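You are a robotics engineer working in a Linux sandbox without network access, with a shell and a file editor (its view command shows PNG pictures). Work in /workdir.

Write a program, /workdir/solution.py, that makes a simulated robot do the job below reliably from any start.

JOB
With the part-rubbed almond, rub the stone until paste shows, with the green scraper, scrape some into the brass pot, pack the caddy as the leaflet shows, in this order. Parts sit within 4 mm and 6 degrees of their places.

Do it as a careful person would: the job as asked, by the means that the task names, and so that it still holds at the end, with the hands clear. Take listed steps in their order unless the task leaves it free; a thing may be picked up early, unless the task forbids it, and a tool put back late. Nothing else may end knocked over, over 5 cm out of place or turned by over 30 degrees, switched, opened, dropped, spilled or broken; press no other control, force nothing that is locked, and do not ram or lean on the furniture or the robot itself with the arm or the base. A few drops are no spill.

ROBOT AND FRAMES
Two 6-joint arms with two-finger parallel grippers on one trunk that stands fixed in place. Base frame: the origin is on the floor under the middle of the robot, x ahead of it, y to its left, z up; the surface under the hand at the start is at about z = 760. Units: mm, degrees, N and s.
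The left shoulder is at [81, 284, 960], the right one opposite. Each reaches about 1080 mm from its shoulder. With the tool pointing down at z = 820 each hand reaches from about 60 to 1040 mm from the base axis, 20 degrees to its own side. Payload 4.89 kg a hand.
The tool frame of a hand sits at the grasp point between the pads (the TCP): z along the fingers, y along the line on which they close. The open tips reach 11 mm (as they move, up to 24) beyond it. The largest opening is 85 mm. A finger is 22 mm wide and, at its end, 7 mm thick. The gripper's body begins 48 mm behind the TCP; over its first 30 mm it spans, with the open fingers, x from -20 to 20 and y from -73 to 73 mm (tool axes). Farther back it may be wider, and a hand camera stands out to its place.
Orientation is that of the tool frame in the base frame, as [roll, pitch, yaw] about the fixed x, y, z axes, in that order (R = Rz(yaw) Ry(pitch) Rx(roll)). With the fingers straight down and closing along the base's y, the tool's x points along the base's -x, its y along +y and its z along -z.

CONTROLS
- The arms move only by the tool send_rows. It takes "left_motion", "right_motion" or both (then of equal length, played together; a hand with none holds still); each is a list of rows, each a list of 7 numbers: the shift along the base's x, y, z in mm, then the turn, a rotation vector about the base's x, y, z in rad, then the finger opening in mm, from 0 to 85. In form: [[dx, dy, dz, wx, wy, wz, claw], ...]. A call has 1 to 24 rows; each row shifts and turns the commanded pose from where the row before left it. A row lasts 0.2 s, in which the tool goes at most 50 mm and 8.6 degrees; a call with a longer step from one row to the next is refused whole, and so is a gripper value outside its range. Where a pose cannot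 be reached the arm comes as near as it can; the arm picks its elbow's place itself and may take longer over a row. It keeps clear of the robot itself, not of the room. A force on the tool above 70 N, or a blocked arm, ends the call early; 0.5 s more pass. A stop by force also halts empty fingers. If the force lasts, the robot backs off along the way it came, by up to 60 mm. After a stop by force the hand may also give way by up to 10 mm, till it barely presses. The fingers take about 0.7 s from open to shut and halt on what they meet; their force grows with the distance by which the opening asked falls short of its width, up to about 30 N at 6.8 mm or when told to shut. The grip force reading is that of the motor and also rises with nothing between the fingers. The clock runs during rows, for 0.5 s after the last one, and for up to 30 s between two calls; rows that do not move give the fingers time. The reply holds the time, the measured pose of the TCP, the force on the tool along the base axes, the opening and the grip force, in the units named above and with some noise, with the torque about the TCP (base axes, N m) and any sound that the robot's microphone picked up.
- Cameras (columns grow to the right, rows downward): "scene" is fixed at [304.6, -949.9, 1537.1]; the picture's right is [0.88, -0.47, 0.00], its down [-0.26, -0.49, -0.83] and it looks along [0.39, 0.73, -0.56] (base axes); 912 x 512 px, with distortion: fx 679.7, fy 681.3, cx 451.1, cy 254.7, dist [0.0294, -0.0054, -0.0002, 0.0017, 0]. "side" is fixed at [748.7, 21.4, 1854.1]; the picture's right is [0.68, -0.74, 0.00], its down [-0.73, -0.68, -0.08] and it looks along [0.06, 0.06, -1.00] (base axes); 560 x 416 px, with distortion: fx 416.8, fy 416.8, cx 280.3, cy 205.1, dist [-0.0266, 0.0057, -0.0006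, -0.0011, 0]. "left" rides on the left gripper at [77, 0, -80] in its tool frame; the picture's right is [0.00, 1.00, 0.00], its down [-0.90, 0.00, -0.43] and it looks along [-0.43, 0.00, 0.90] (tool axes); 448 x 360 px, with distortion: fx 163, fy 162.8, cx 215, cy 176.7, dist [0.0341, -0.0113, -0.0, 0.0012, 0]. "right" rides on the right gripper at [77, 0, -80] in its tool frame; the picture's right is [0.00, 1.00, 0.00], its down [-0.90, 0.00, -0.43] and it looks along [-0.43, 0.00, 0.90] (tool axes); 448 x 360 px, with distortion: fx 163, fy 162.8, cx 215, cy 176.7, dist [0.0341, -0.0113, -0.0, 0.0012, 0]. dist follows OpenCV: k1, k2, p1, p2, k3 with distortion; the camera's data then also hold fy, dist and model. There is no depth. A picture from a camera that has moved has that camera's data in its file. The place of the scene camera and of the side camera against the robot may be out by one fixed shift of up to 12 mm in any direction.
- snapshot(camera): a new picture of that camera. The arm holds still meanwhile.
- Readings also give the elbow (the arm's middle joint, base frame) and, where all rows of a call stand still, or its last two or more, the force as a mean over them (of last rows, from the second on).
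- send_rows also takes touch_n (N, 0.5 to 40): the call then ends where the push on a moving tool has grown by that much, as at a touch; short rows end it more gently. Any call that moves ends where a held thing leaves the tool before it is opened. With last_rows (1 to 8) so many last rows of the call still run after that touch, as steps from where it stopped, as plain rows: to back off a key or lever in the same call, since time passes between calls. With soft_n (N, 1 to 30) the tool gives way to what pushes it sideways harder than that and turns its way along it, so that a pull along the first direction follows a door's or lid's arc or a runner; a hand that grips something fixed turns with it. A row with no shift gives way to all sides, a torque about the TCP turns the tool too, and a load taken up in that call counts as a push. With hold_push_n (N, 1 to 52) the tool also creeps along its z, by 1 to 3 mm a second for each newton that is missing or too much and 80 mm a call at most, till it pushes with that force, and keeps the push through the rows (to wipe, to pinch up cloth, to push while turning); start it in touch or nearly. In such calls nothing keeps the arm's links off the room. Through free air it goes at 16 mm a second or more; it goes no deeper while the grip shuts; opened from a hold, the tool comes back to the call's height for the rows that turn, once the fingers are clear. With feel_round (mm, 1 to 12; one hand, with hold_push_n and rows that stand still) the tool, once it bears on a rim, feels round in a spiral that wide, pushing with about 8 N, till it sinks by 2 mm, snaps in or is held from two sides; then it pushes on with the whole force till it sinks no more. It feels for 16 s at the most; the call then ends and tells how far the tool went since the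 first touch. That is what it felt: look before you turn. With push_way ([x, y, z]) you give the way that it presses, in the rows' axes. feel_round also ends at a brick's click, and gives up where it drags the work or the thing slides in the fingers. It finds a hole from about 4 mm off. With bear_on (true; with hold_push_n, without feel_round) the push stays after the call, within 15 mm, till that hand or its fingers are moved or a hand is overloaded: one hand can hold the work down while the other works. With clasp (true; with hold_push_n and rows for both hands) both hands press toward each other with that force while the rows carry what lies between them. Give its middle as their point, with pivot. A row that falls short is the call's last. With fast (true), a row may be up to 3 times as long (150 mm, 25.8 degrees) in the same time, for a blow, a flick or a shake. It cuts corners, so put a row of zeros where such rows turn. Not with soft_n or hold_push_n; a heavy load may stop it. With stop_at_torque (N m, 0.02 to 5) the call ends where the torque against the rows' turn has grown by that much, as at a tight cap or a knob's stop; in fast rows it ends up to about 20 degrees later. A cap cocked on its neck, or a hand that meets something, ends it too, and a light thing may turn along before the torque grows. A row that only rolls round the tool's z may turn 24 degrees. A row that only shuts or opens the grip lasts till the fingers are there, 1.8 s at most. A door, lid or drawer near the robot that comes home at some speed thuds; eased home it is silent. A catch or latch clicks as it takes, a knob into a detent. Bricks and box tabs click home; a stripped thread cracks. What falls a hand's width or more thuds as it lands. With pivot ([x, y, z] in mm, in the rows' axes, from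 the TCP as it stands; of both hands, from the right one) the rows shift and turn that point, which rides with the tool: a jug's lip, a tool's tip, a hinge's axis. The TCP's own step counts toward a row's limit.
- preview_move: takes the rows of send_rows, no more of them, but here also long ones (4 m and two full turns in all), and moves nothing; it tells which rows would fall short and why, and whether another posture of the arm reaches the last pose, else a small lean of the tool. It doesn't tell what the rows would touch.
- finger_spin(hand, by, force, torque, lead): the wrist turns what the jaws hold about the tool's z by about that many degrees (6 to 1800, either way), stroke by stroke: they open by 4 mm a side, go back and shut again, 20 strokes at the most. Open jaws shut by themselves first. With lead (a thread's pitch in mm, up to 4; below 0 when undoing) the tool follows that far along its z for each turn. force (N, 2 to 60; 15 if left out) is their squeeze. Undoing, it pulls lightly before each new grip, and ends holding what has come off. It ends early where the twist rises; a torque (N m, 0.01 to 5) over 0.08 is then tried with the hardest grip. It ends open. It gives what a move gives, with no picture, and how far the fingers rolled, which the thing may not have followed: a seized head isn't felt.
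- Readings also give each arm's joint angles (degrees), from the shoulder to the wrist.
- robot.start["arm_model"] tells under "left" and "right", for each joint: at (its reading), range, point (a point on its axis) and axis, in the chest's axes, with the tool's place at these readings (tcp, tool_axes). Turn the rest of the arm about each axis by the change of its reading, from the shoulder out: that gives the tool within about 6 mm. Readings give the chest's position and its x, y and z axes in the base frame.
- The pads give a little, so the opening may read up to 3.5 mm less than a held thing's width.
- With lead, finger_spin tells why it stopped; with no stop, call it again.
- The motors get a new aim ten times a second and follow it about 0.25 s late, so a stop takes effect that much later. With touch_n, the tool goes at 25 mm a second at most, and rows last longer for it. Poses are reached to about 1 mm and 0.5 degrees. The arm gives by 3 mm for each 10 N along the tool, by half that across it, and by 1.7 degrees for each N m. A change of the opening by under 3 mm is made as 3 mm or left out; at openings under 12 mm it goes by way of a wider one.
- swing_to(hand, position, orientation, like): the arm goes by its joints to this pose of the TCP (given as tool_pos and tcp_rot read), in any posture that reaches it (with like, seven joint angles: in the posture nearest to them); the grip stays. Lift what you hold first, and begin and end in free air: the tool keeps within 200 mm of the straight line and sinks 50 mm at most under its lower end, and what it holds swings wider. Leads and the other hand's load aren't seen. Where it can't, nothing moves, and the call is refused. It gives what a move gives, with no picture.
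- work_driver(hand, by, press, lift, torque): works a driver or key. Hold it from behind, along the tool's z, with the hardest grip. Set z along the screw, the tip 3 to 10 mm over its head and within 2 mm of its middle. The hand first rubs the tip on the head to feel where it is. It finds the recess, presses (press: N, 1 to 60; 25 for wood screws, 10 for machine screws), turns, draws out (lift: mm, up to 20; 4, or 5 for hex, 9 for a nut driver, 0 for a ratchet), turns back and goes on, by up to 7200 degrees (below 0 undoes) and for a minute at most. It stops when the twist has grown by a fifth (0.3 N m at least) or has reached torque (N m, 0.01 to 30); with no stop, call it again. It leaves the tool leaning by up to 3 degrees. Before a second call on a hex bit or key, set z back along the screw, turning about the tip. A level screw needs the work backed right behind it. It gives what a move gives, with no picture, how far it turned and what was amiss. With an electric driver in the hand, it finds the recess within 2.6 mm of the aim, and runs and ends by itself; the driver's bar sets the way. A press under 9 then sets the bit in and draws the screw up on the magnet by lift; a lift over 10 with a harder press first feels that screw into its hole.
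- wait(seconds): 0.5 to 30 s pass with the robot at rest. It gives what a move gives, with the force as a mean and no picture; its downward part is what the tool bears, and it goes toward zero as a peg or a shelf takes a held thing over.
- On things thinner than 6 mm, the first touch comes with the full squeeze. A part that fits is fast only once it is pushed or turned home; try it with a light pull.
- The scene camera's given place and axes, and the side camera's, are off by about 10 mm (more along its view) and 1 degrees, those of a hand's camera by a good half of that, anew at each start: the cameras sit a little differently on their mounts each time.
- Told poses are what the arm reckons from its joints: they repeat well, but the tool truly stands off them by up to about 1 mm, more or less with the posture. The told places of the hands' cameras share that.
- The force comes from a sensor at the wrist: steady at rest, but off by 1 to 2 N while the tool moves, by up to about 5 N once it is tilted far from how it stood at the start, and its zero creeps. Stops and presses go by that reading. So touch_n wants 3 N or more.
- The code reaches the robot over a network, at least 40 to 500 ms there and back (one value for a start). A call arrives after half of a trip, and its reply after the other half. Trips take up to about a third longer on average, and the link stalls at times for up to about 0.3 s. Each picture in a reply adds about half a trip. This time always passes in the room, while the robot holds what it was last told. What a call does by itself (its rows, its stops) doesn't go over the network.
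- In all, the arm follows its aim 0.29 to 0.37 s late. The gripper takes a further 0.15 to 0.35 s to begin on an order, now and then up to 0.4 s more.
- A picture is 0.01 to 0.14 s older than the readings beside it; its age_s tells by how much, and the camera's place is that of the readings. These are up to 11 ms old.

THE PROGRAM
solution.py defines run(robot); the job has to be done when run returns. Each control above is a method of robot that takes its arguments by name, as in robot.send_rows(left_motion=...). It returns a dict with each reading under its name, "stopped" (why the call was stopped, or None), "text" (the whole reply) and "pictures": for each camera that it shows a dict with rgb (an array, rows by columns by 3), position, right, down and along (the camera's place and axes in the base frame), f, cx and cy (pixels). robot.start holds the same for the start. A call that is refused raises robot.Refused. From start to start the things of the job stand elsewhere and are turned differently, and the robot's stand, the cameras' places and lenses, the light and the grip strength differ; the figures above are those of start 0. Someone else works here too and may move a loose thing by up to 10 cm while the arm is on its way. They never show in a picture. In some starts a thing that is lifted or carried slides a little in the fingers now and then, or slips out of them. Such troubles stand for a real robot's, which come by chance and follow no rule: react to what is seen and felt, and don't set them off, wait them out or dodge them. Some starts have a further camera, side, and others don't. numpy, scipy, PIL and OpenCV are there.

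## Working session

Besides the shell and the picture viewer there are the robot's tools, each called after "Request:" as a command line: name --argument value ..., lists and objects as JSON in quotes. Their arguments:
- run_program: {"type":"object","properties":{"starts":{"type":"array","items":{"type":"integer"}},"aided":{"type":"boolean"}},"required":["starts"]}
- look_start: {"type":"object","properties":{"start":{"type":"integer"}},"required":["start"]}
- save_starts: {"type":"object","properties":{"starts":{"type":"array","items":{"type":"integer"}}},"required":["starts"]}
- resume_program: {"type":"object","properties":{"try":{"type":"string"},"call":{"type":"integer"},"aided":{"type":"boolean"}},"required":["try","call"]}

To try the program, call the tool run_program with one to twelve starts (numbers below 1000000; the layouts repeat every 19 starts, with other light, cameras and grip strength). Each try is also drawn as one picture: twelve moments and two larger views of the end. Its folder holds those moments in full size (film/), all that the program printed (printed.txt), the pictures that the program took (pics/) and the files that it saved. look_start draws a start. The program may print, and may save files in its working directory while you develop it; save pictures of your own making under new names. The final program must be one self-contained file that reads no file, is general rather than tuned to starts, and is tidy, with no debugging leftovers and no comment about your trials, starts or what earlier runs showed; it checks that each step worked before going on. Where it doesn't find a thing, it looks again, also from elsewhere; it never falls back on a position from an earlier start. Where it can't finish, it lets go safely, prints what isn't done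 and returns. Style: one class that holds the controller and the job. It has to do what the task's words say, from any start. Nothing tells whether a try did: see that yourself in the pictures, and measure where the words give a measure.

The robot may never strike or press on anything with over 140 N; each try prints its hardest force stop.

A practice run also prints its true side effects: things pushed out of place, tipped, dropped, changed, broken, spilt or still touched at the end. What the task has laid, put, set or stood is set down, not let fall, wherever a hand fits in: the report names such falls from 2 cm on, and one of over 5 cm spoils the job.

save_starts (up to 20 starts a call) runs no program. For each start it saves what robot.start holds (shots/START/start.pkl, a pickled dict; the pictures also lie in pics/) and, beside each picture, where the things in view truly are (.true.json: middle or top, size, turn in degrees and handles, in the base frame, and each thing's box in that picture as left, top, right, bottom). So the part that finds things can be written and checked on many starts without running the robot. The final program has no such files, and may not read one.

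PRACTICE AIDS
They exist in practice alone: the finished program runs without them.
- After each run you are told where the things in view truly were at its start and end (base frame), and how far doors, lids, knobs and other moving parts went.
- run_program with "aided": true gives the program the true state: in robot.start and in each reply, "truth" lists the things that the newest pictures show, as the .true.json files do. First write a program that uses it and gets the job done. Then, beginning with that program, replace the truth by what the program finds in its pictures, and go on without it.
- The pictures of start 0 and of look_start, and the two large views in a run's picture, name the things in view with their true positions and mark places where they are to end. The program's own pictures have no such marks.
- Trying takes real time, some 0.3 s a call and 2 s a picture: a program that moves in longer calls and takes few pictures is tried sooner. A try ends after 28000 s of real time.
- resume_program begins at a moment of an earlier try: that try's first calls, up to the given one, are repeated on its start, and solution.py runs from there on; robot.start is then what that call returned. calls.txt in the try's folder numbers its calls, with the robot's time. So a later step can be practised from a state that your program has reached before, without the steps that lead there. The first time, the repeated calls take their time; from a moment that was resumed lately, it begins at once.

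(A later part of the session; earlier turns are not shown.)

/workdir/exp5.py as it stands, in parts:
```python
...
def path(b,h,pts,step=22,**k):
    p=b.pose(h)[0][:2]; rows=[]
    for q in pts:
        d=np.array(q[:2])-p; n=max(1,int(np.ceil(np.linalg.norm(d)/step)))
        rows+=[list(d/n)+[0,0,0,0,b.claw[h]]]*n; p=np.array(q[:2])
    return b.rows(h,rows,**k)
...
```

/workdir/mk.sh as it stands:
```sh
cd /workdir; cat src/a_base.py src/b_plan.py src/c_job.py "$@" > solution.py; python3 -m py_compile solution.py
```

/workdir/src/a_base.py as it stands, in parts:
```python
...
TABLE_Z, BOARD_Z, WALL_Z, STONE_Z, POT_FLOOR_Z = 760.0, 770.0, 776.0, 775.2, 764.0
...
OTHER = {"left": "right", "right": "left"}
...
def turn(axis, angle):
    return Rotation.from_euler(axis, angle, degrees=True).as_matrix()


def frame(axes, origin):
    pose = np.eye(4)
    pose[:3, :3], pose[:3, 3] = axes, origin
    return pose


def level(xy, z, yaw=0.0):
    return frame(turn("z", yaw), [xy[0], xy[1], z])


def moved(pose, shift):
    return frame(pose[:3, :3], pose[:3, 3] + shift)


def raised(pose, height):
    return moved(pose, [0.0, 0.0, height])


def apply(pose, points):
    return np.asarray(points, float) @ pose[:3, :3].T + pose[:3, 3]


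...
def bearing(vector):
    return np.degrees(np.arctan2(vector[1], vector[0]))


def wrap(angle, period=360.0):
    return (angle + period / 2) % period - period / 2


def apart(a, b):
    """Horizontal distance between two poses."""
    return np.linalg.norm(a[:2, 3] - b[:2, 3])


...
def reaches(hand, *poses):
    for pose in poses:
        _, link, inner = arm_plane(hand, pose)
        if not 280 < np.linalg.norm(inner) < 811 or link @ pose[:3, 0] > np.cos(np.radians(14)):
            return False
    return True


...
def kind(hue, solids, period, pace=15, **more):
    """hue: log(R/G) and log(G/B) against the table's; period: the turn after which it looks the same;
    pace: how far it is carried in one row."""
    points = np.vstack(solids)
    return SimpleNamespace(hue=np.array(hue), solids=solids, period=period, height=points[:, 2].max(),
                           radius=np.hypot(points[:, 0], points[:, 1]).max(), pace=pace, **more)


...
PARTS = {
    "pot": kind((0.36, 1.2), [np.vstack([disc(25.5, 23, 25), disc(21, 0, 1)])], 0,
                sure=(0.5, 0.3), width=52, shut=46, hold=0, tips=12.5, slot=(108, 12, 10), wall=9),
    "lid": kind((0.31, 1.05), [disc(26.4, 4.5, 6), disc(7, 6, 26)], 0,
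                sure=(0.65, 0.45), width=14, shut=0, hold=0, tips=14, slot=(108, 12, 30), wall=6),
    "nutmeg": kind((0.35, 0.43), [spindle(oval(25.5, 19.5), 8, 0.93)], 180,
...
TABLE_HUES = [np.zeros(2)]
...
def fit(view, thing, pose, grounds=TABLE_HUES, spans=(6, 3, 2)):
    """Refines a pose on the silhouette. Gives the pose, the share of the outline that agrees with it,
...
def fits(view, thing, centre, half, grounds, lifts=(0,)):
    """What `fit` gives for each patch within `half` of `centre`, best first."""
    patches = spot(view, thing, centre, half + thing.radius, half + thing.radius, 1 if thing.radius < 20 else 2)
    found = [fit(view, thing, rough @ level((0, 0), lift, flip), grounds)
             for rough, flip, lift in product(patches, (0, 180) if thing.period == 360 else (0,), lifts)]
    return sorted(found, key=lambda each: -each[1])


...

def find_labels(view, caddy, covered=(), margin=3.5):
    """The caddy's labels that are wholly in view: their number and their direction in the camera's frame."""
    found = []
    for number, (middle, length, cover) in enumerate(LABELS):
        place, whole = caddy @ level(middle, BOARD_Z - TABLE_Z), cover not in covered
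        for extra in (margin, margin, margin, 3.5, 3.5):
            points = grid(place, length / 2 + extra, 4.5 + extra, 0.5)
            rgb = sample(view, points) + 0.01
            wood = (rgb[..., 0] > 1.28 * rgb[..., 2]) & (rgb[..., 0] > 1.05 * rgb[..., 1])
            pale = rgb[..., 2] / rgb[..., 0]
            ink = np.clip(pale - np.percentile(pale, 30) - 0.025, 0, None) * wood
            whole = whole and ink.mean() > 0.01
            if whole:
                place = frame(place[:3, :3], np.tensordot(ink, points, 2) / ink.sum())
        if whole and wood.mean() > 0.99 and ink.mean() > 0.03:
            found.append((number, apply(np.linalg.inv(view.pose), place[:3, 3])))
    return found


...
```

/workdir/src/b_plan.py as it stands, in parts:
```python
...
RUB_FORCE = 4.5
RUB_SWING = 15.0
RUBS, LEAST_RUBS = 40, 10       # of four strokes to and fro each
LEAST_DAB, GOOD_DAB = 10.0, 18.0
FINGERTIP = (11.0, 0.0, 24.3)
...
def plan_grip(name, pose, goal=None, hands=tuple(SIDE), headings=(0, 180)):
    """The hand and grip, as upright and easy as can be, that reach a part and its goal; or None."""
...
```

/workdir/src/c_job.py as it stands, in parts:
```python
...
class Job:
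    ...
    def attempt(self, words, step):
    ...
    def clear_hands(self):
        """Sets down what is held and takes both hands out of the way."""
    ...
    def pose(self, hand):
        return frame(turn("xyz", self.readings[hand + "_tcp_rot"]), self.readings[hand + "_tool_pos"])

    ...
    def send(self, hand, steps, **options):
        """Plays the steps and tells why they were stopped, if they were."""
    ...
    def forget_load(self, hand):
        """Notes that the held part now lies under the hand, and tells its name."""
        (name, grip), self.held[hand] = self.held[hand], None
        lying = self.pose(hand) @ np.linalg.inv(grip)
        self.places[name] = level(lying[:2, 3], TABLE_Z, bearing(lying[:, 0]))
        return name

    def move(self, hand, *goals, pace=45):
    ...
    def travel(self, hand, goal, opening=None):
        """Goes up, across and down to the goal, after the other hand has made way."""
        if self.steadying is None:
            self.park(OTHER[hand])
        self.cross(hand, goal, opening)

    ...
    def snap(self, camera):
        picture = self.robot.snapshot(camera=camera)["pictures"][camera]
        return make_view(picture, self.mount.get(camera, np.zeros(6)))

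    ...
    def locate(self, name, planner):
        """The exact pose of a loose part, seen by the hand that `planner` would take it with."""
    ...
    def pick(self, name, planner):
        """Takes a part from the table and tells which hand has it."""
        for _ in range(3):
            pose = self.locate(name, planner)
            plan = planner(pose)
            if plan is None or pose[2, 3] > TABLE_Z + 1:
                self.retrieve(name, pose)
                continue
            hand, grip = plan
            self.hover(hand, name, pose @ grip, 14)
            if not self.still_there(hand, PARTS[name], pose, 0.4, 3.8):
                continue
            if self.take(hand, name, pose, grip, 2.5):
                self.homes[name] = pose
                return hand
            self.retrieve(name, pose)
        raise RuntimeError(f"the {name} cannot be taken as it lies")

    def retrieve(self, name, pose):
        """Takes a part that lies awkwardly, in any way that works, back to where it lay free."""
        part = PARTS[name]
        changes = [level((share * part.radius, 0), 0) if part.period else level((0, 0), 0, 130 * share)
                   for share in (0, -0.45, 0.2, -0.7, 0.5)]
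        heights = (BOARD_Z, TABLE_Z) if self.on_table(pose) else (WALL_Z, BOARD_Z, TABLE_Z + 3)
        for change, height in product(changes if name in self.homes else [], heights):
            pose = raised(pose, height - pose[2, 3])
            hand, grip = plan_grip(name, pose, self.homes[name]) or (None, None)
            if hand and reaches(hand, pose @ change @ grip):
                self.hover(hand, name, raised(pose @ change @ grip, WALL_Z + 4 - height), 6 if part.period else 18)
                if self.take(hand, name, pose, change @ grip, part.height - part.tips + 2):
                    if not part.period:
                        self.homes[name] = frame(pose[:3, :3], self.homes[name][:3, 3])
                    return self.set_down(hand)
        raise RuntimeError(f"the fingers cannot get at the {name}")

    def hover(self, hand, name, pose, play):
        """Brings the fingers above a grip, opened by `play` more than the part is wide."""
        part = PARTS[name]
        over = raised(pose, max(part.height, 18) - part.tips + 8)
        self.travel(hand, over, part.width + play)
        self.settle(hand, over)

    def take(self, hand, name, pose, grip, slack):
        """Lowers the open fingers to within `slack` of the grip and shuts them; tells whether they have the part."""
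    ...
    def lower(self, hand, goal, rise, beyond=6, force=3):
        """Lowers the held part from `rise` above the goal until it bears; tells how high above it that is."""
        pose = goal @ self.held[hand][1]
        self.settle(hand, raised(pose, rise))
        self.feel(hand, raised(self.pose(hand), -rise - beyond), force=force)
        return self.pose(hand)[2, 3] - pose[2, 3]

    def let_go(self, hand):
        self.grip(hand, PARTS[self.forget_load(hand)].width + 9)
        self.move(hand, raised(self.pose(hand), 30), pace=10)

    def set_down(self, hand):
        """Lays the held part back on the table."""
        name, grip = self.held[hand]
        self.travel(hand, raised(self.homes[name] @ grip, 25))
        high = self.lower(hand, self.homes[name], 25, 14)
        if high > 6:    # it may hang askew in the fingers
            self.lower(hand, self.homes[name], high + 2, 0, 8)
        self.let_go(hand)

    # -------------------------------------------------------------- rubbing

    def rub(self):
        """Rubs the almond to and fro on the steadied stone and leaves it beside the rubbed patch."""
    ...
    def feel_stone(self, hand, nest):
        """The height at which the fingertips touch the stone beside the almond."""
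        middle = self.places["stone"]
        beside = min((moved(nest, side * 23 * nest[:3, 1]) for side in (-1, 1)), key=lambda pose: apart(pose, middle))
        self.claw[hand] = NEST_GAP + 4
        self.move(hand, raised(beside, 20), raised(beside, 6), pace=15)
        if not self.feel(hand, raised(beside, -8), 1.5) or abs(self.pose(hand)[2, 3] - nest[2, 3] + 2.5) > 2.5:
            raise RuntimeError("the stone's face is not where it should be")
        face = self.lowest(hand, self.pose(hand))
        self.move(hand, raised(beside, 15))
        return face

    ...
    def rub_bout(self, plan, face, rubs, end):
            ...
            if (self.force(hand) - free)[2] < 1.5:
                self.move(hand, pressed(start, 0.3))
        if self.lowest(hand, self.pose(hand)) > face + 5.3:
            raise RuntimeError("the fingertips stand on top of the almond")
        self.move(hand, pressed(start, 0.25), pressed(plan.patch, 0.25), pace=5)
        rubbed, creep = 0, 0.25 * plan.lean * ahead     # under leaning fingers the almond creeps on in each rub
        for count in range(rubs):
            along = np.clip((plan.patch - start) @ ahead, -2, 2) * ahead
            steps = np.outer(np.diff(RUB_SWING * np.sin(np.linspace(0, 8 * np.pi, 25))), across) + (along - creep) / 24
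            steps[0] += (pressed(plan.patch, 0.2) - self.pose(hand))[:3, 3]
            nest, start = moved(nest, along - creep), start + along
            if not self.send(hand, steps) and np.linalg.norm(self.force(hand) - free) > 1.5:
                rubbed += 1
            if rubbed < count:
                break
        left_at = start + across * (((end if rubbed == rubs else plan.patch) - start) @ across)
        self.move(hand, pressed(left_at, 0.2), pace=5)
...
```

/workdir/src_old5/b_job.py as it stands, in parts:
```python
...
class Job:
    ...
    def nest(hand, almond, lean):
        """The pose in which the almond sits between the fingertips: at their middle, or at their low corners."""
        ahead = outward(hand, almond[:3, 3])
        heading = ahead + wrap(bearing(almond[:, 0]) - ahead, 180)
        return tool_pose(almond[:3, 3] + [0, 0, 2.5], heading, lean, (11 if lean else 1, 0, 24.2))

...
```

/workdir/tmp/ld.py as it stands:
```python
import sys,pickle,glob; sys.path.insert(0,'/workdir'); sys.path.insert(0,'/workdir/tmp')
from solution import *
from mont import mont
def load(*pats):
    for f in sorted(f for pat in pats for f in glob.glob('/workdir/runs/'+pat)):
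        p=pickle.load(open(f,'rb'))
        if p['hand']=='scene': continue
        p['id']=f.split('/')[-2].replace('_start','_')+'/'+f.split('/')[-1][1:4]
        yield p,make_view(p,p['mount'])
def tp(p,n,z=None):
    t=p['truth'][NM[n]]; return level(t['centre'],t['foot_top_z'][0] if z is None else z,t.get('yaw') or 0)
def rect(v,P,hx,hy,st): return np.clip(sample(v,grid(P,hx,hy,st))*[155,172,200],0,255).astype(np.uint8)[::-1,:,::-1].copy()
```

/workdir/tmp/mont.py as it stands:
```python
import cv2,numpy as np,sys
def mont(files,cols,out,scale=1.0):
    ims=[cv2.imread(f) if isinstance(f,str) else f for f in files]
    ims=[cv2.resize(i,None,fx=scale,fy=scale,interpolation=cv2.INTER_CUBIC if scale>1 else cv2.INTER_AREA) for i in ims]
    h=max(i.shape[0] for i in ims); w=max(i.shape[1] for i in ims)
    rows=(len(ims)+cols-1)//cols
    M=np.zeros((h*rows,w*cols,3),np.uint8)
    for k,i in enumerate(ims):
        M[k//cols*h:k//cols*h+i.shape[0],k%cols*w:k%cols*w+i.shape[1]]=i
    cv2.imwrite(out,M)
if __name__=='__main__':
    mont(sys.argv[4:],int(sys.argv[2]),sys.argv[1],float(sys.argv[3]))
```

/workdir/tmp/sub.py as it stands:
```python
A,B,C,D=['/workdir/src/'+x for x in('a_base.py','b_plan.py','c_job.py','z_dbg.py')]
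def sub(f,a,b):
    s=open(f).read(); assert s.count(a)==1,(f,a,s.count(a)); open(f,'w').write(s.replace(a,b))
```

View /workdir/tmp/nm.png

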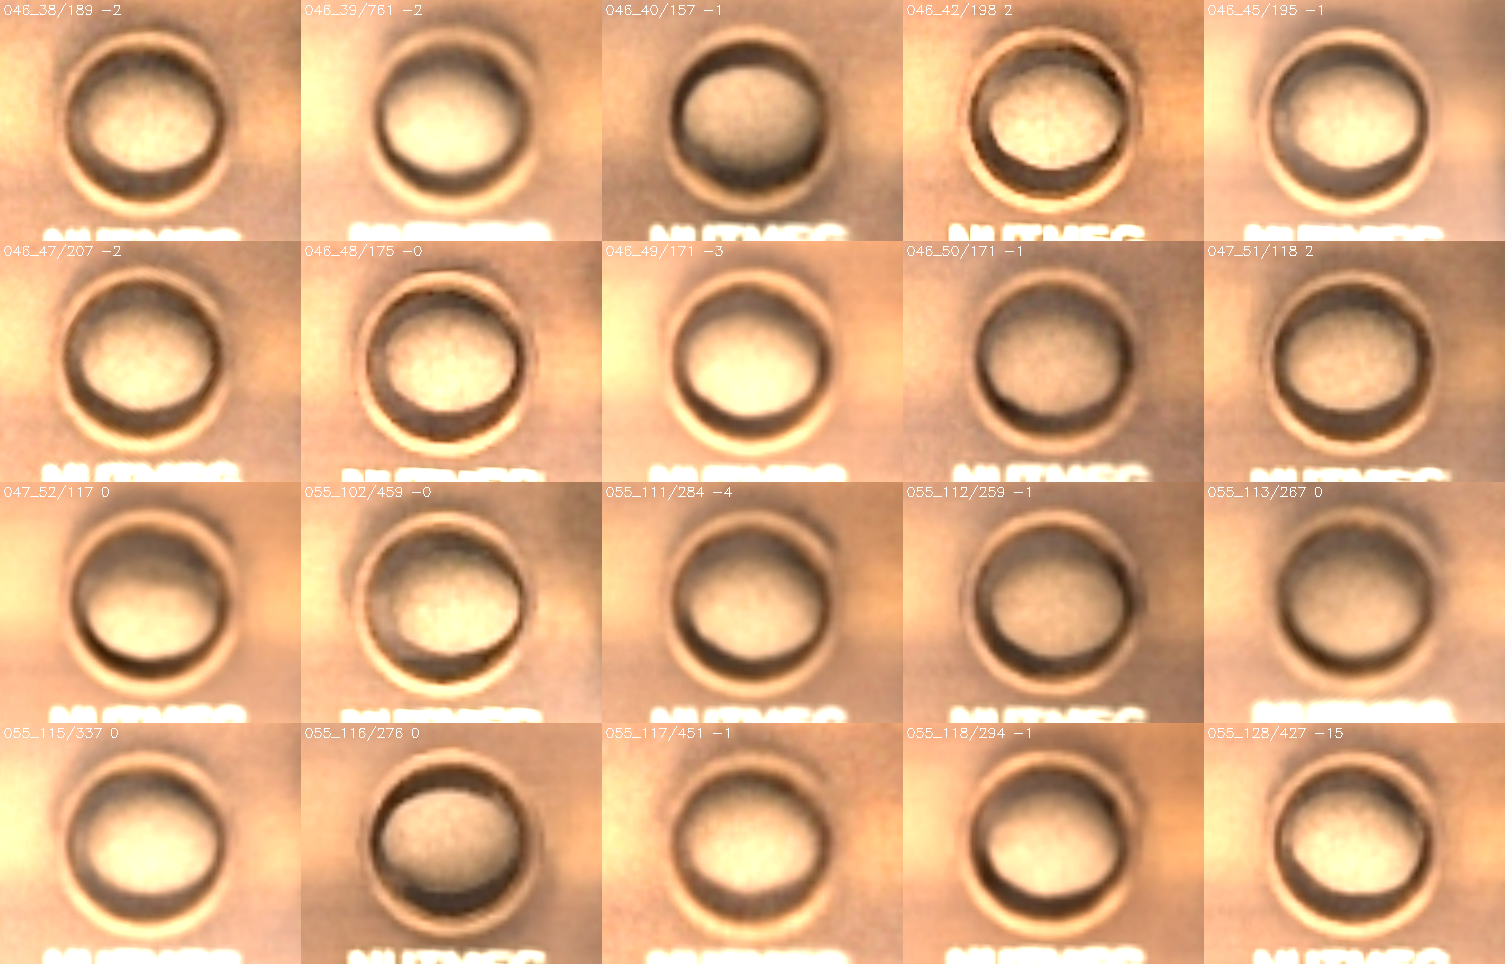

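```bash
cd /workdir && cat > tmp/lf.py <<'E'
from ld import *
import json
best_=[]
for p,v in load('055*/v*.pkl'):
    T=p['truth']; k=[n for n in T if 'leaflet' in n]
    if not k: continue
    t=T[k[0]]; c=np.array(t['centre']); loc=apply(np.linalg.inv(v.pose),c)
    if loc[2]>0 and abs(loc[0]/loc[2])<0.7 and -0.7<loc[1]/loc[2]<0.1: best_.append((np.linalg.norm(loc),p['id'],t,v))
best_.sort(key=lambda a:a[0]); print(best_[0][:3])
ims=[rect(v,level(t['centre'],t['foot_top_z'][1],t['yaw']),110,80,0.3) for _,_,t,v in best_[:2]]
cv2.imwrite('tmp/lf.png',np.hstack(ims))
E
python3 tmp/lf.py
```

```text
Traceback (most recent call last):
  File "/workdir/tmp/lf.py", line 9, in <module>
    best_.sort(key=lambda a:a[0]); print(best_[0][:3])
                                         ~~~~~^^^
IndexError: list index out of range
```

View /workdir/tmp/lf.png

```text
The path /workdir/tmp/lf.png does not exist. Please provide a valid path.
```

```bash
cd /workdir && python3 - <<'E'
import sys; sys.path.insert(0,'tmp')
from ld import *
for p,v in load('055_start128/v4[2]*.pkl'):
    for n,t in p['truth'].items(): print(n,{k:t[k] for k in t if k not in('name','box')})
    break
E
```

```text
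part-rubbed almond {'centre': [911.0, -53.0, 779.0], 'size': [24.0, 12.0, 7.0], 'yaw': 124.0, 'tilt': 0, 'foot_top_z': [775.0, 783.0]}
rubbing stone {'centre': [934.0, -27.0, 769.0], 'size': [111.0, 122.0, 13.0], 'yaw': -131.0, 'tilt': 0, 'foot_top_z': [763.0, 775.0]}
green scraper {'centre': [642.0, 119.0, 767.0], 'size': [120.0, 20.0, 14.0], 'yaw': 167.0, 'tilt': 0, 'foot_top_z': [760.0, 774.0]}
brass pot {'centre': [688.0, -180.0, 783.0], 'size': [52.0, 52.0, 26.0], 'yaw': -98.0, 'tilt': 0, 'foot_top_z': [770.0, 796.0]}
teak caddy {'centre': [675.0, -73.0, 769.0], 'size': [300.0, 120.0, 19.0], 'yaw': -89.0, 'tilt': 0, 'foot_top_z': [760.0, 779.0]}
face-pack spatula {'centre': [703.0, -404.0, 764.0], 'size': [126.0, 23.0, 8.0], 'yaw': 4.0, 'tilt': 0, 'foot_top_z': [760.0, 768.0]}
sandalwood stick {'centre': [652.0, 184.0, 768.0], 'size': [85.0, 19.0, 17.0], 'yaw': 178.0, 'tilt': 0, 'foot_top_z': [760.0, 777.0]}
turmeric root {'centre': [688.0, 270.0, 767.0], 'size': [54.0, 15.0, 13.0], 'yaw': 11.0, 'tilt': 0, 'foot_top_z': [760.0, 773.0]}
nutmeg {'centre': [704.0, -113.0, 796.0], 'size': [26.0, 20.0, 17.0], 'yaw': -100.0, 'tilt': 1, 'foot_top_z': [787.0, 805.0]}
pot lid {'centre': [689.0, -181.0, 803.0], 'size': [53.0, 53.0, 26.0], 'yaw': -95.0, 'tilt': 0, 'foot_top_z': [790.0, 816.0]}
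almond {'centre': [843.0, 210.0, 768.0], 'size': [26.0, 13.0, 9.0], 'yaw': 107.0, 'tilt': 17, 'foot_top_z': [762.0, 774.0]}
small steel bowl {'centre': [872.0, -322.0, 775.0], 'size': [80.0, 80.0, 31.0], 'yaw': -88.0, 'tilt': 0, 'foot_top_z': [760.0, 791.0]}
wide steel bowl {'centre': [858.0, 207.0, 776.0], 'size': [100.0, 100.0, 32.0], 'yaw': -88.0, 'tilt': 0, 'foot_top_z': [760.0, 792.0]}
hand mirror {'centre': [845.0, 532.0, 766.0], 'size': [235.0, 115.0, 12.0], 'yaw': -80.0, 'tilt': 0, 'foot_top_z': [760.0, 772.0], 'handles': [[833.0, 602.0, 766.0]]}
right table drawer {'centre': [706.0, -387.0, 645.0], 'handles': [[514.0, -392.0, 663.0]], 'moves': 'slides', 'axis': [-1.0, -0.03, 0.0], 'now': 0.0, 'shut_open': [0.0, 300.0]}
teaspoon {'centre': [886.0, -452.0, 767.0], 'size': [140.0, 29.0, 14.0], 'yaw': -2.0, 'tilt': 0, 'foot_top_z': [760.0, 774.0], 'handles': [[867.0, -451.0, 767.0]]}
lid {'centre': [933.0, -536.0, 800.0], 'size': [44.0, 44.0, 12.0], 'yaw': -88.0, 'tilt': 0, 'foot_top_z': [794.0, 806.0]}
fluted steel plate {'centre': [930.0, -19.0, 771.0], 'size': [181.0, 181.0, 22.0], 'yaw': -132.0, 'tilt': 0, 'foot_top_z': [760.0, 782.0]}
glass bowl {'centre': [1031.0, -259.0, 788.0], 'size': [132.0, 130.0, 56.0], 'yaw': -81.0, 'tilt': 0, 'foot_top_z': [760.0, 816.0]}
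little glass jar {'centre': [933.0, -536.0, 781.0], 'size': [52.0, 52.0, 43.0], 'yaw': -88.0, 'tilt': 0, 'foot_top_z': [760.0, 803.0]}
steel tumbler {'centre': [1062.0, -492.0, 805.0], 'size': [74.0, 74.0, 90.0], 'yaw': -88.0, 'tilt': 0, 'foot_top_z': [760.0, 850.0]}
left table drawer {'centre': [689.0, 243.0, 645.0], 'handles': [[497.0, 238.0, 663.0]], 'moves': 'slides', 'axis': [-1.0, -0.03, 0.0], 'now': 0.0, 'shut_open': [0.0, 300.0]}
caddy leaflet {'centre': [1240.0, -142.0, 907.0], 'size': [420.0, 121.0, 295.0], 'yaw': -88.0, 'tilt': 0, 'foot_top_z': [760.0, 1055.0]}
```

```bash
cd /workdir && ls tmp/*.png | head -80; ls; python3 - <<'E'
import cv2
im=cv2.imread('start0/pics/000_scene.png'); print(im.shape)
E
```

```text
tmp/a.png
tmp/b.png
tmp/c.png
tmp/cad.png
tmp/l0.png
tmp/m.png
tmp/nm.png
tmp/o.png
tmp/o1.png
tmp/o2.png
__pycache__
e17.py
e18.py
e19.py
e20.py
exp1.py
exp10.py
exp11.py
exp12.py
exp13.py
exp14.py
exp15.py
exp16.py
exp2.py
exp3.py
exp4.py
exp5.py
exp6.py
exp7.py
exp8.py
exp9.py
head.py
lib0.py
log.txt
mk.sh
pics
runs
shots
solution.py
src
src_old5
src_old6
start0
tmp
(512, 912, 3)
```

View /workdir/start0/pics/000_scene.png

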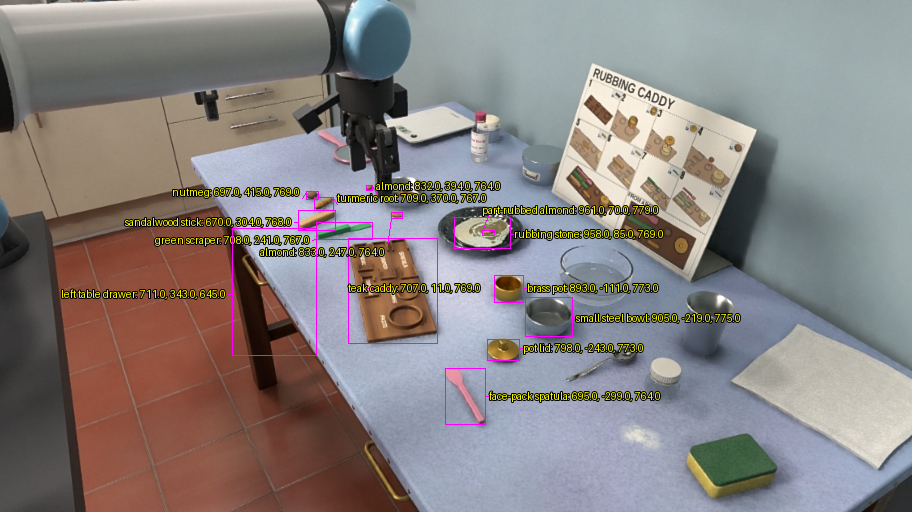

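```bash
cd /workdir && cat > tmp/nm2.py <<'E'
from ld import *
for run in ('055_start128','042_start2','055_start111','046_start49'):
  for p,v in load(run+'/v*.pkl'):
    if p['packed']!=['pot','lid']: continue
    t=p['truth']['nutmeg']; T=p['tool']
    print(p['id'],p['hand'],'held' if p['held'] else '',t['centre'],t['yaw'],t['tilt'],t['size'],'rel yaw %.1f'%wrap(t['yaw']-bearing(T[:,1])+90,180),'lean %.0f'%np.degrees(np.arccos(-T[2,2])),apply(np.linalg.inv(T),t['centre']))
E
python3 tmp/nm2.py; grep -n "^41[3-9]\|^42[0-4]" runs/055_start128/calls.txt | cut -c1-200
```

```text
055_128/408 left  [720.0, 310.0, 769.0] 12.0 0 [26.0, 20.0, 17.0] rel yaw -33.0 lean 0 [62.9 30.  86. ]
055_128/410 left  [720.0, 310.0, 769.0] 12.0 0 [26.0, 20.0, 17.0] rel yaw 0.7 lean 0 [60.   0.7 85.8]
055_128/412 left  [720.0, 310.0, 769.0] 12.0 0 [26.0, 20.0, 17.0] rel yaw 0.1 lean 0 [-0.3 -0.9 40.8]
055_128/419 left held [701.0, -171.0, 837.0] -99.0 1 [26.0, 20.0, 17.0] rel yaw -10.2 lean 0 [ 0.1  0.  19.1]
055_128/421 left held [704.0, -113.0, 796.0] -100.0 1 [26.0, 20.0, 17.0] rel yaw -10.7 lean 0 [-0.3  0.3 19.6]
055_128/427 left  [704.0, -113.0, 779.0] -104.0 0 [26.0, 20.0, 17.0] rel yaw -14.8 lean 0 [58.9  1.2 75.1]
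042_2/172 left  [620.0, 295.0, 769.0] -27.0 0 [26.0, 20.0, 17.0] rel yaw 48.2 lean 0 [85.2 -8.1 86.7]
042_2/175 left  [620.0, 295.0, 769.0] -27.0 0 [26.0, 20.0, 17.0] rel yaw -1.1 lean 0 [-1.1  0.5 40.1]
042_2/180 left held [612.0, 2.0, 837.0] 60.0 2 [26.0, 20.0, 17.0] rel yaw -11.7 lean 0 [ 0.1 -0.2 19.3]
042_2/189 left  [593.0, -54.0, 779.0] 57.0 0 [26.0, 20.0, 17.0] rel yaw -14.1 lean 0 [57.6  0.9 75.6]
055_111/265 left  [682.0, 335.0, 769.0] 18.0 0 [26.0, 20.0, 17.0] rel yaw -12.0 lean 0 [54.2  8.6 86.1]
055_111/269 left  [682.0, 335.0, 769.0] 18.0 0 [26.0, 20.0, 17.0] rel yaw -0.0 lean 0 [-0.2  0.2 40.7]
055_111/276 left held [739.0, -123.0, 837.0] -90.0 6 [26.0, 20.0, 17.0] rel yaw -2.8 lean 0 [-0.2 -0.4 19.1]
055_111/278 left held [739.0, -64.0, 796.0] -90.0 6 [26.0, 20.0, 17.0] rel yaw -2.8 lean 0 [-0.1  0.4 19. ]
055_111/284 left  [738.0, -64.0, 779.0] -91.0 0 [26.0, 20.0, 17.0] rel yaw -4.1 lean 0 [59.1 -0.4 74.9]
046_49/154 left  [592.0, 366.0, 769.0] -10.0 0 [26.0, 20.0, 17.0] rel yaw 49.9 lean 0 [37.4 -3.6 86.2]
046_49/157 left  [592.0, 366.0, 769.0] -10.0 0 [26.0, 20.0, 17.0] rel yaw -1.3 lean 0 [-0.9  0.5 40.5]
046_49/162 left held [635.0, -160.0, 836.0] -90.0 0 [26.0, 20.0, 17.0] rel yaw -2.1 lean 0 [ 0.2  0.7 19.1]
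046_49/164 left held [632.0, -100.0, 795.0] -90.0 1 [26.0, 20.0, 17.0] rel yaw -2.2 lean 0 [ 0.3  0.5 18.6]
046_49/171 left  [632.0, -100.0, 779.0] -91.0 0 [26.0, 20.0, 17.0] rel yaw -3.2 lean 0 [58.6 -0.2 75. ]
413:413 942.5 s send_rows
414:414 944.3 s send_rows
415:415 946.2 s send_rows
416:416 952.1 s send_rows
417:417 957.9 s send_rows
418:418 961.5 s send_rows
419:419 961.7 s snapshot
420:420 965.9 s send_rows
421:421 966.1 s snapshot
422:422 969.3 s send_rows
423:423 970.9 s send_rows
424:424 972.7 s send_rows
```

```bash
cd /workdir && grep -h -o "the [a-z]* slipped" runs/04[1-68-9]*/printed.txt runs/05*/printed.txt | sort | uniq -c; grep -l "scraper slipped" runs/0[45]*/printed.txt; cat > tmp/roll.py <<'E'
from ld import *
S=PARTS['scraper']
def ag(v,pose,a):
    solids=[(s-[0,0,6.85])@turn('x',a).T+[0,0,8.5 if a%180 else 6.85] for s in S.solids]
    return fit(v,kind(S.hue,solids,360),pose)[1]
rows=[]
for p,v in load('04[1-9]*/v*_locate.pkl','05*/v*_locate.pkl'):
    if 'green scraper' not in p['truth']: continue
    t=p['truth']['green scraper']; T=tp(p,'scraper',760)
    if p['held'] or t['foot_top_z'][0]>761 or np.linalg.norm(v.pose[:2,3]-T[:2,3])>70: continue
    f=fits(v,S,level(T[:2,3],760),30,TABLE_HUES)
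    if not f: continue
    a=[ag(v,f[0][0],x) for x in(0,90,-90,180)]
    rows.append((a[0]-max(a[1:]),p['id'],t['tilt'],np.round(a,2)*100))
rows.sort(key=lambda r:r[0]); print(len(rows))
for r in rows[:12]: print('%.2f'%r[0],*r[1:])
E
python3 tmp/roll.py
```

```text
      5 the lid slipped
      1 the nutmeg slipped
      4 the scraper slipped
runs/041_start3/printed.txt
runs/044_start35/printed.txt
runs/055_start111/printed.txt
runs/055_start114/printed.txt
167
-0.19 055_114/252 90 [62. 81. 49. 58.]
-0.18 055_114/268 90 [63. 81. 49. 56.]
-0.18 055_114/244 90 [64. 82. 49. 60.]
-0.17 055_114/212 90 [61. 78. 47. 55.]
-0.17 055_114/236 90 [63. 80. 47. 60.]
-0.17 055_114/260 90 [64. 81. 49. 59.]
-0.17 041_12/098 0 [ 0. 12. 17.  0.]
-0.15 055_114/204 90 [60. 75. 48. 58.]
-0.15 055_114/220 90 [63. 78. 49. 57.]
-0.15 055_114/228 90 [65. 80. 49. 57.]
-0.05 047_52/097 0 [43. 48. 48. 44.]
-0.04 047_53/190 0 [50. 53. 52. 49.]
```

```bash
cd /workdir && cp -r src src_old9 && cat > tmp/e1.py <<'E'
from sub import *
sub(A,'''def find_labels(''','''def roll_of(view, part, pose):
    """By how much a part with a blade has rolled over about its length."""
    def agrees(angle):
        middle = [0, 0, part.height / 2]
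        solids = [(solid - middle) @ turn("x", angle).T + middle for solid in part.solids]
        return fit(view, kind(part.hue, solids, part.period), raised(pose, 1.6 if angle % 180 else 0))[1]

    return max((0, 90, -90, 180), key=lambda angle: agrees(angle) if angle else max(agrees(0) + 0.07, 0.65))


def find_labels(''')
sub(C,'''            plan = planner(pose)
            if plan is None or pose[2, 3] > TABLE_Z + 1:
                self.retrieve(name, pose)
''','''            plan, roll = planner(pose), roll_of(self.view, PARTS[name], pose) if name == "scraper" else 0
            if plan is None or roll or pose[2, 3] > TABLE_Z + 1:
                self.retrieve(name, pose, roll)
''')
sub(C,'''    def retrieve(self, name, pose):
        """Takes a part that lies awkwardly, in any way that works, back to where it lay free."""
        part = PARTS[name]
''','''    def retrieve(self, name, pose, roll=0):
        """Takes a part that lies awkwardly, in any way that works, back to where it lay free.
        One that has rolled over is laid down aslant, so that it tips back."""
        part, home = PARTS[name], self.homes.get(name, pose)
        homes = [home, home @ level((0, 0), 0, 180)] if part.period else [frame(pose[:3, :3], home[:3, 3])]
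        slant = frame(turn("x", -50 * np.sign(roll)), (0, 0, 10 if roll else 0))
''')
sub(C,'''        for change, height in product(changes if name in self.homes else [], heights):
            pose = raised(pose, height - pose[2, 3])
            hand, grip = plan_grip(name, pose, self.homes[name]) or (None, None)
            if hand and reaches(hand, pose @ change @ grip):
                self.hover(hand, name, raised(pose @ change @ grip, WALL_Z + 4 - height), 6 if part.period else 18)
                if self.take(hand, name, pose, change @ grip, part.height - part.tips + 2):
                    if not part.period:
                        self.homes[name] = frame(pose[:3, :3], self.homes[name][:3, 3])
                    return self.set_down(hand)
''','''        for change, height in product(changes, heights):
            pose = raised(pose, height - pose[2, 3])
            plans = [(home, *plan) for home in homes if (plan := plan_grip(name, pose, home @ slant))]
            home, hand, grip = plans[0] if plans else (None, None, None)
            if hand and reaches(hand, pose @ change @ grip):
                self.hover(hand, name, raised(pose @ change @ grip, WALL_Z + 4 - height), 6 if part.period else 18)
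                if self.take(hand, name, pose, change @ grip, part.height - part.tips + 2):
                    self.homes[name] = home
                    return self.set_down(hand, home @ slant)
''')
sub(C,'''    def let_go(self, hand):
        self.grip(hand, PARTS[self.forget_load(hand)].width + 9)
        self.move(hand, raised(self.pose(hand), 30), pace=10)

    def set_down(self, hand):
        """Lays the held part back on the table."""
        name, grip = self.held[hand]
        self.travel(hand, raised(self.homes[name] @ grip, 25))
        high = self.lower(hand, self.homes[name], 25, 14)
        if high > 6:    # it may hang askew in the fingers
            self.lower(hand, self.homes[name], high + 2, 0, 8)
''','''    def let_go(self, hand):
        """Opens and rises; a finger that lies under the part is first drawn out sideways."""
        self.grip(hand, PARTS[self.forget_load(hand)].width + 9)
        closing = self.pose(hand)[:3, 1]
        out = moved(self.pose(hand), -36 * closing[2] * closing * [1, 1, 0])
        self.move(hand, out, raised(out, 30), pace=10)

    def set_down(self, hand, goal=None):
        """Lays the held part on the table, as a rule where it lay before."""
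        name, grip = self.held[hand]
        goal = self.homes[name] if goal is None else goal
        self.travel(hand, raised(goal @ grip, 25))
        high = self.lower(hand, goal, 25, 14)
        if high > 6:    # it may hang askew in the fingers
            self.lower(hand, goal, high + 2, 0, 8)
''')
sub(C,'''        beside = min((moved(nest, side * 23 * nest[:3, 1]) for side in (-1, 1)), key=lambda pose: apart(pose, middle))
''','''        beside = max((moved(nest, side * 23 * nest[:3, 1]) for side in (-1, 1)),
                     key=lambda pose: (-max(apart(pose, middle), 38), apart(pose, self.pose(OTHER[hand]))))
''')
sub(C,'''        """The height at which the fingertips touch the stone beside the almond."""''','''        """The height at which the fingertips touch the stone beside the almond, away from the other hand."""''')
sub(C,'np.linspace(0, 8 * np.pi, 25)','np.linspace(0, 2 * np.pi * STROKES, 25)')
sub(B,'RUB_SWING = 15.0\n','RUB_SWING = 15.0\nSTROKES = 4\n')
E
cd tmp && python3 e1.py && cd .. && cat > src/z_plan.py <<'E'
def rubonly(job,spy):
    global STROKES,RUBS
    STROKES=2; RUBS=job.rubs_left=80
    job.attempt('rub',job.rub); job.clear_hands()
def nut(job,spy):
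    P=PARTS['nutmeg']
    for off in (4,9,14,19,25,-4,-9,-14,-19,-25):
        pl=lambda pose: plan_grip('nutmeg',pose)
        pose=job.locate('nutmeg',pl); hand,grip=pl(pose); pose=pose@level((0,0),0,off)
        def rel():
            job.snap(hand); t=spy.T['nutmeg']; return '%.1f/%d'%(wrap(t['yaw']-bearing(job.pose(hand)[:,1])+90,180),t['tilt'])
        job.hover(hand,'nutmeg',pose@grip,14); a=rel()
        job.take(hand,'nutmeg',pose,grip,2.5); job.homes['nutmeg']=pose; b=rel(); g=job.readings[hand+'_finger_gap']
        job.move(hand,raised(job.pose(hand),30),pace=8); job.send(hand,[np.zeros(3)]*48); c=rel()
        job.set_down(hand); print('nut',off,a,b,g,c,rel())
    job.clear_hands()
def side(job,spy):
    for ang in (62,-62):
        hand=job.pick('scraper',plan_scraper_grip)
        goal=job.homes['scraper']@frame(turn('x',ang),(0,0,32)); g=job.held[hand][1]
        print('reach',reaches(hand,goal@g))
        job.travel(hand,goal@g); job.let_go(hand); job.clear_hands(); job.locate('scraper',plan_scraper_grip)
        t=spy.T['green scraper']; print('dropped',spy.n,t['centre'],t['yaw'],t['tilt'])
        try: hand=job.pick('scraper',plan_scraper_grip)
        except RuntimeError as e: print(e)
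        job.clear_hands(); job.locate('scraper',plan_scraper_grip)
        t=spy.T['green scraper']; print('after',spy.n,t['centre'],t['yaw'],t['tilt'])
PLAN={7:rubonly,3:rubonly,14:rubonly,4:nut,0:side,6:side,10:side}; LIMIT=800
E
sh mk.sh src/z_dbg.py src/z_plan.py; cat tmp/rb.py
```

```text
import re,glob,sys
for f in sorted(g for a in sys.argv[1:] for g in glob.glob('/workdir/runs/'+a+'/log.txt')):
    print(f.split('/')[-2]); rows=[]
    def flush(tag=''):
        global rows
        r=[x for x in rows if x[3]<11.9 and x[1][2]<807]
        if len(r)>2:
            k=len(r)-1
            while k and r[k-1][0]==r[k][0]-1: k-=1
            print(f'  {r[0][0]} redo{k} '+' '.join(f'{x[3]}/{x[1][2]-800:.1f}/{x[2][2]:.0f}' for x in (r[k:k+1]+r[k+2:-1:4]+r[-1:])),tag)
        rows=[]
    for l in open(f):
        m=re.match(r'\s+(\d+) \[(.*?)\] \[(.*?)\] (\S+) (\S+)',l)
        if m: rows.append((int(m[1]),eval(m[2]),eval(m[3]),float(m[4]),float(m[5])))
        elif l.startswith('   almond'): flush(re.sub(r'foot.*tilt','t',l[13:-1]))
        elif 'plan' in l or 'FAIL' in l: flush(); print(l[:80].rstrip())
```

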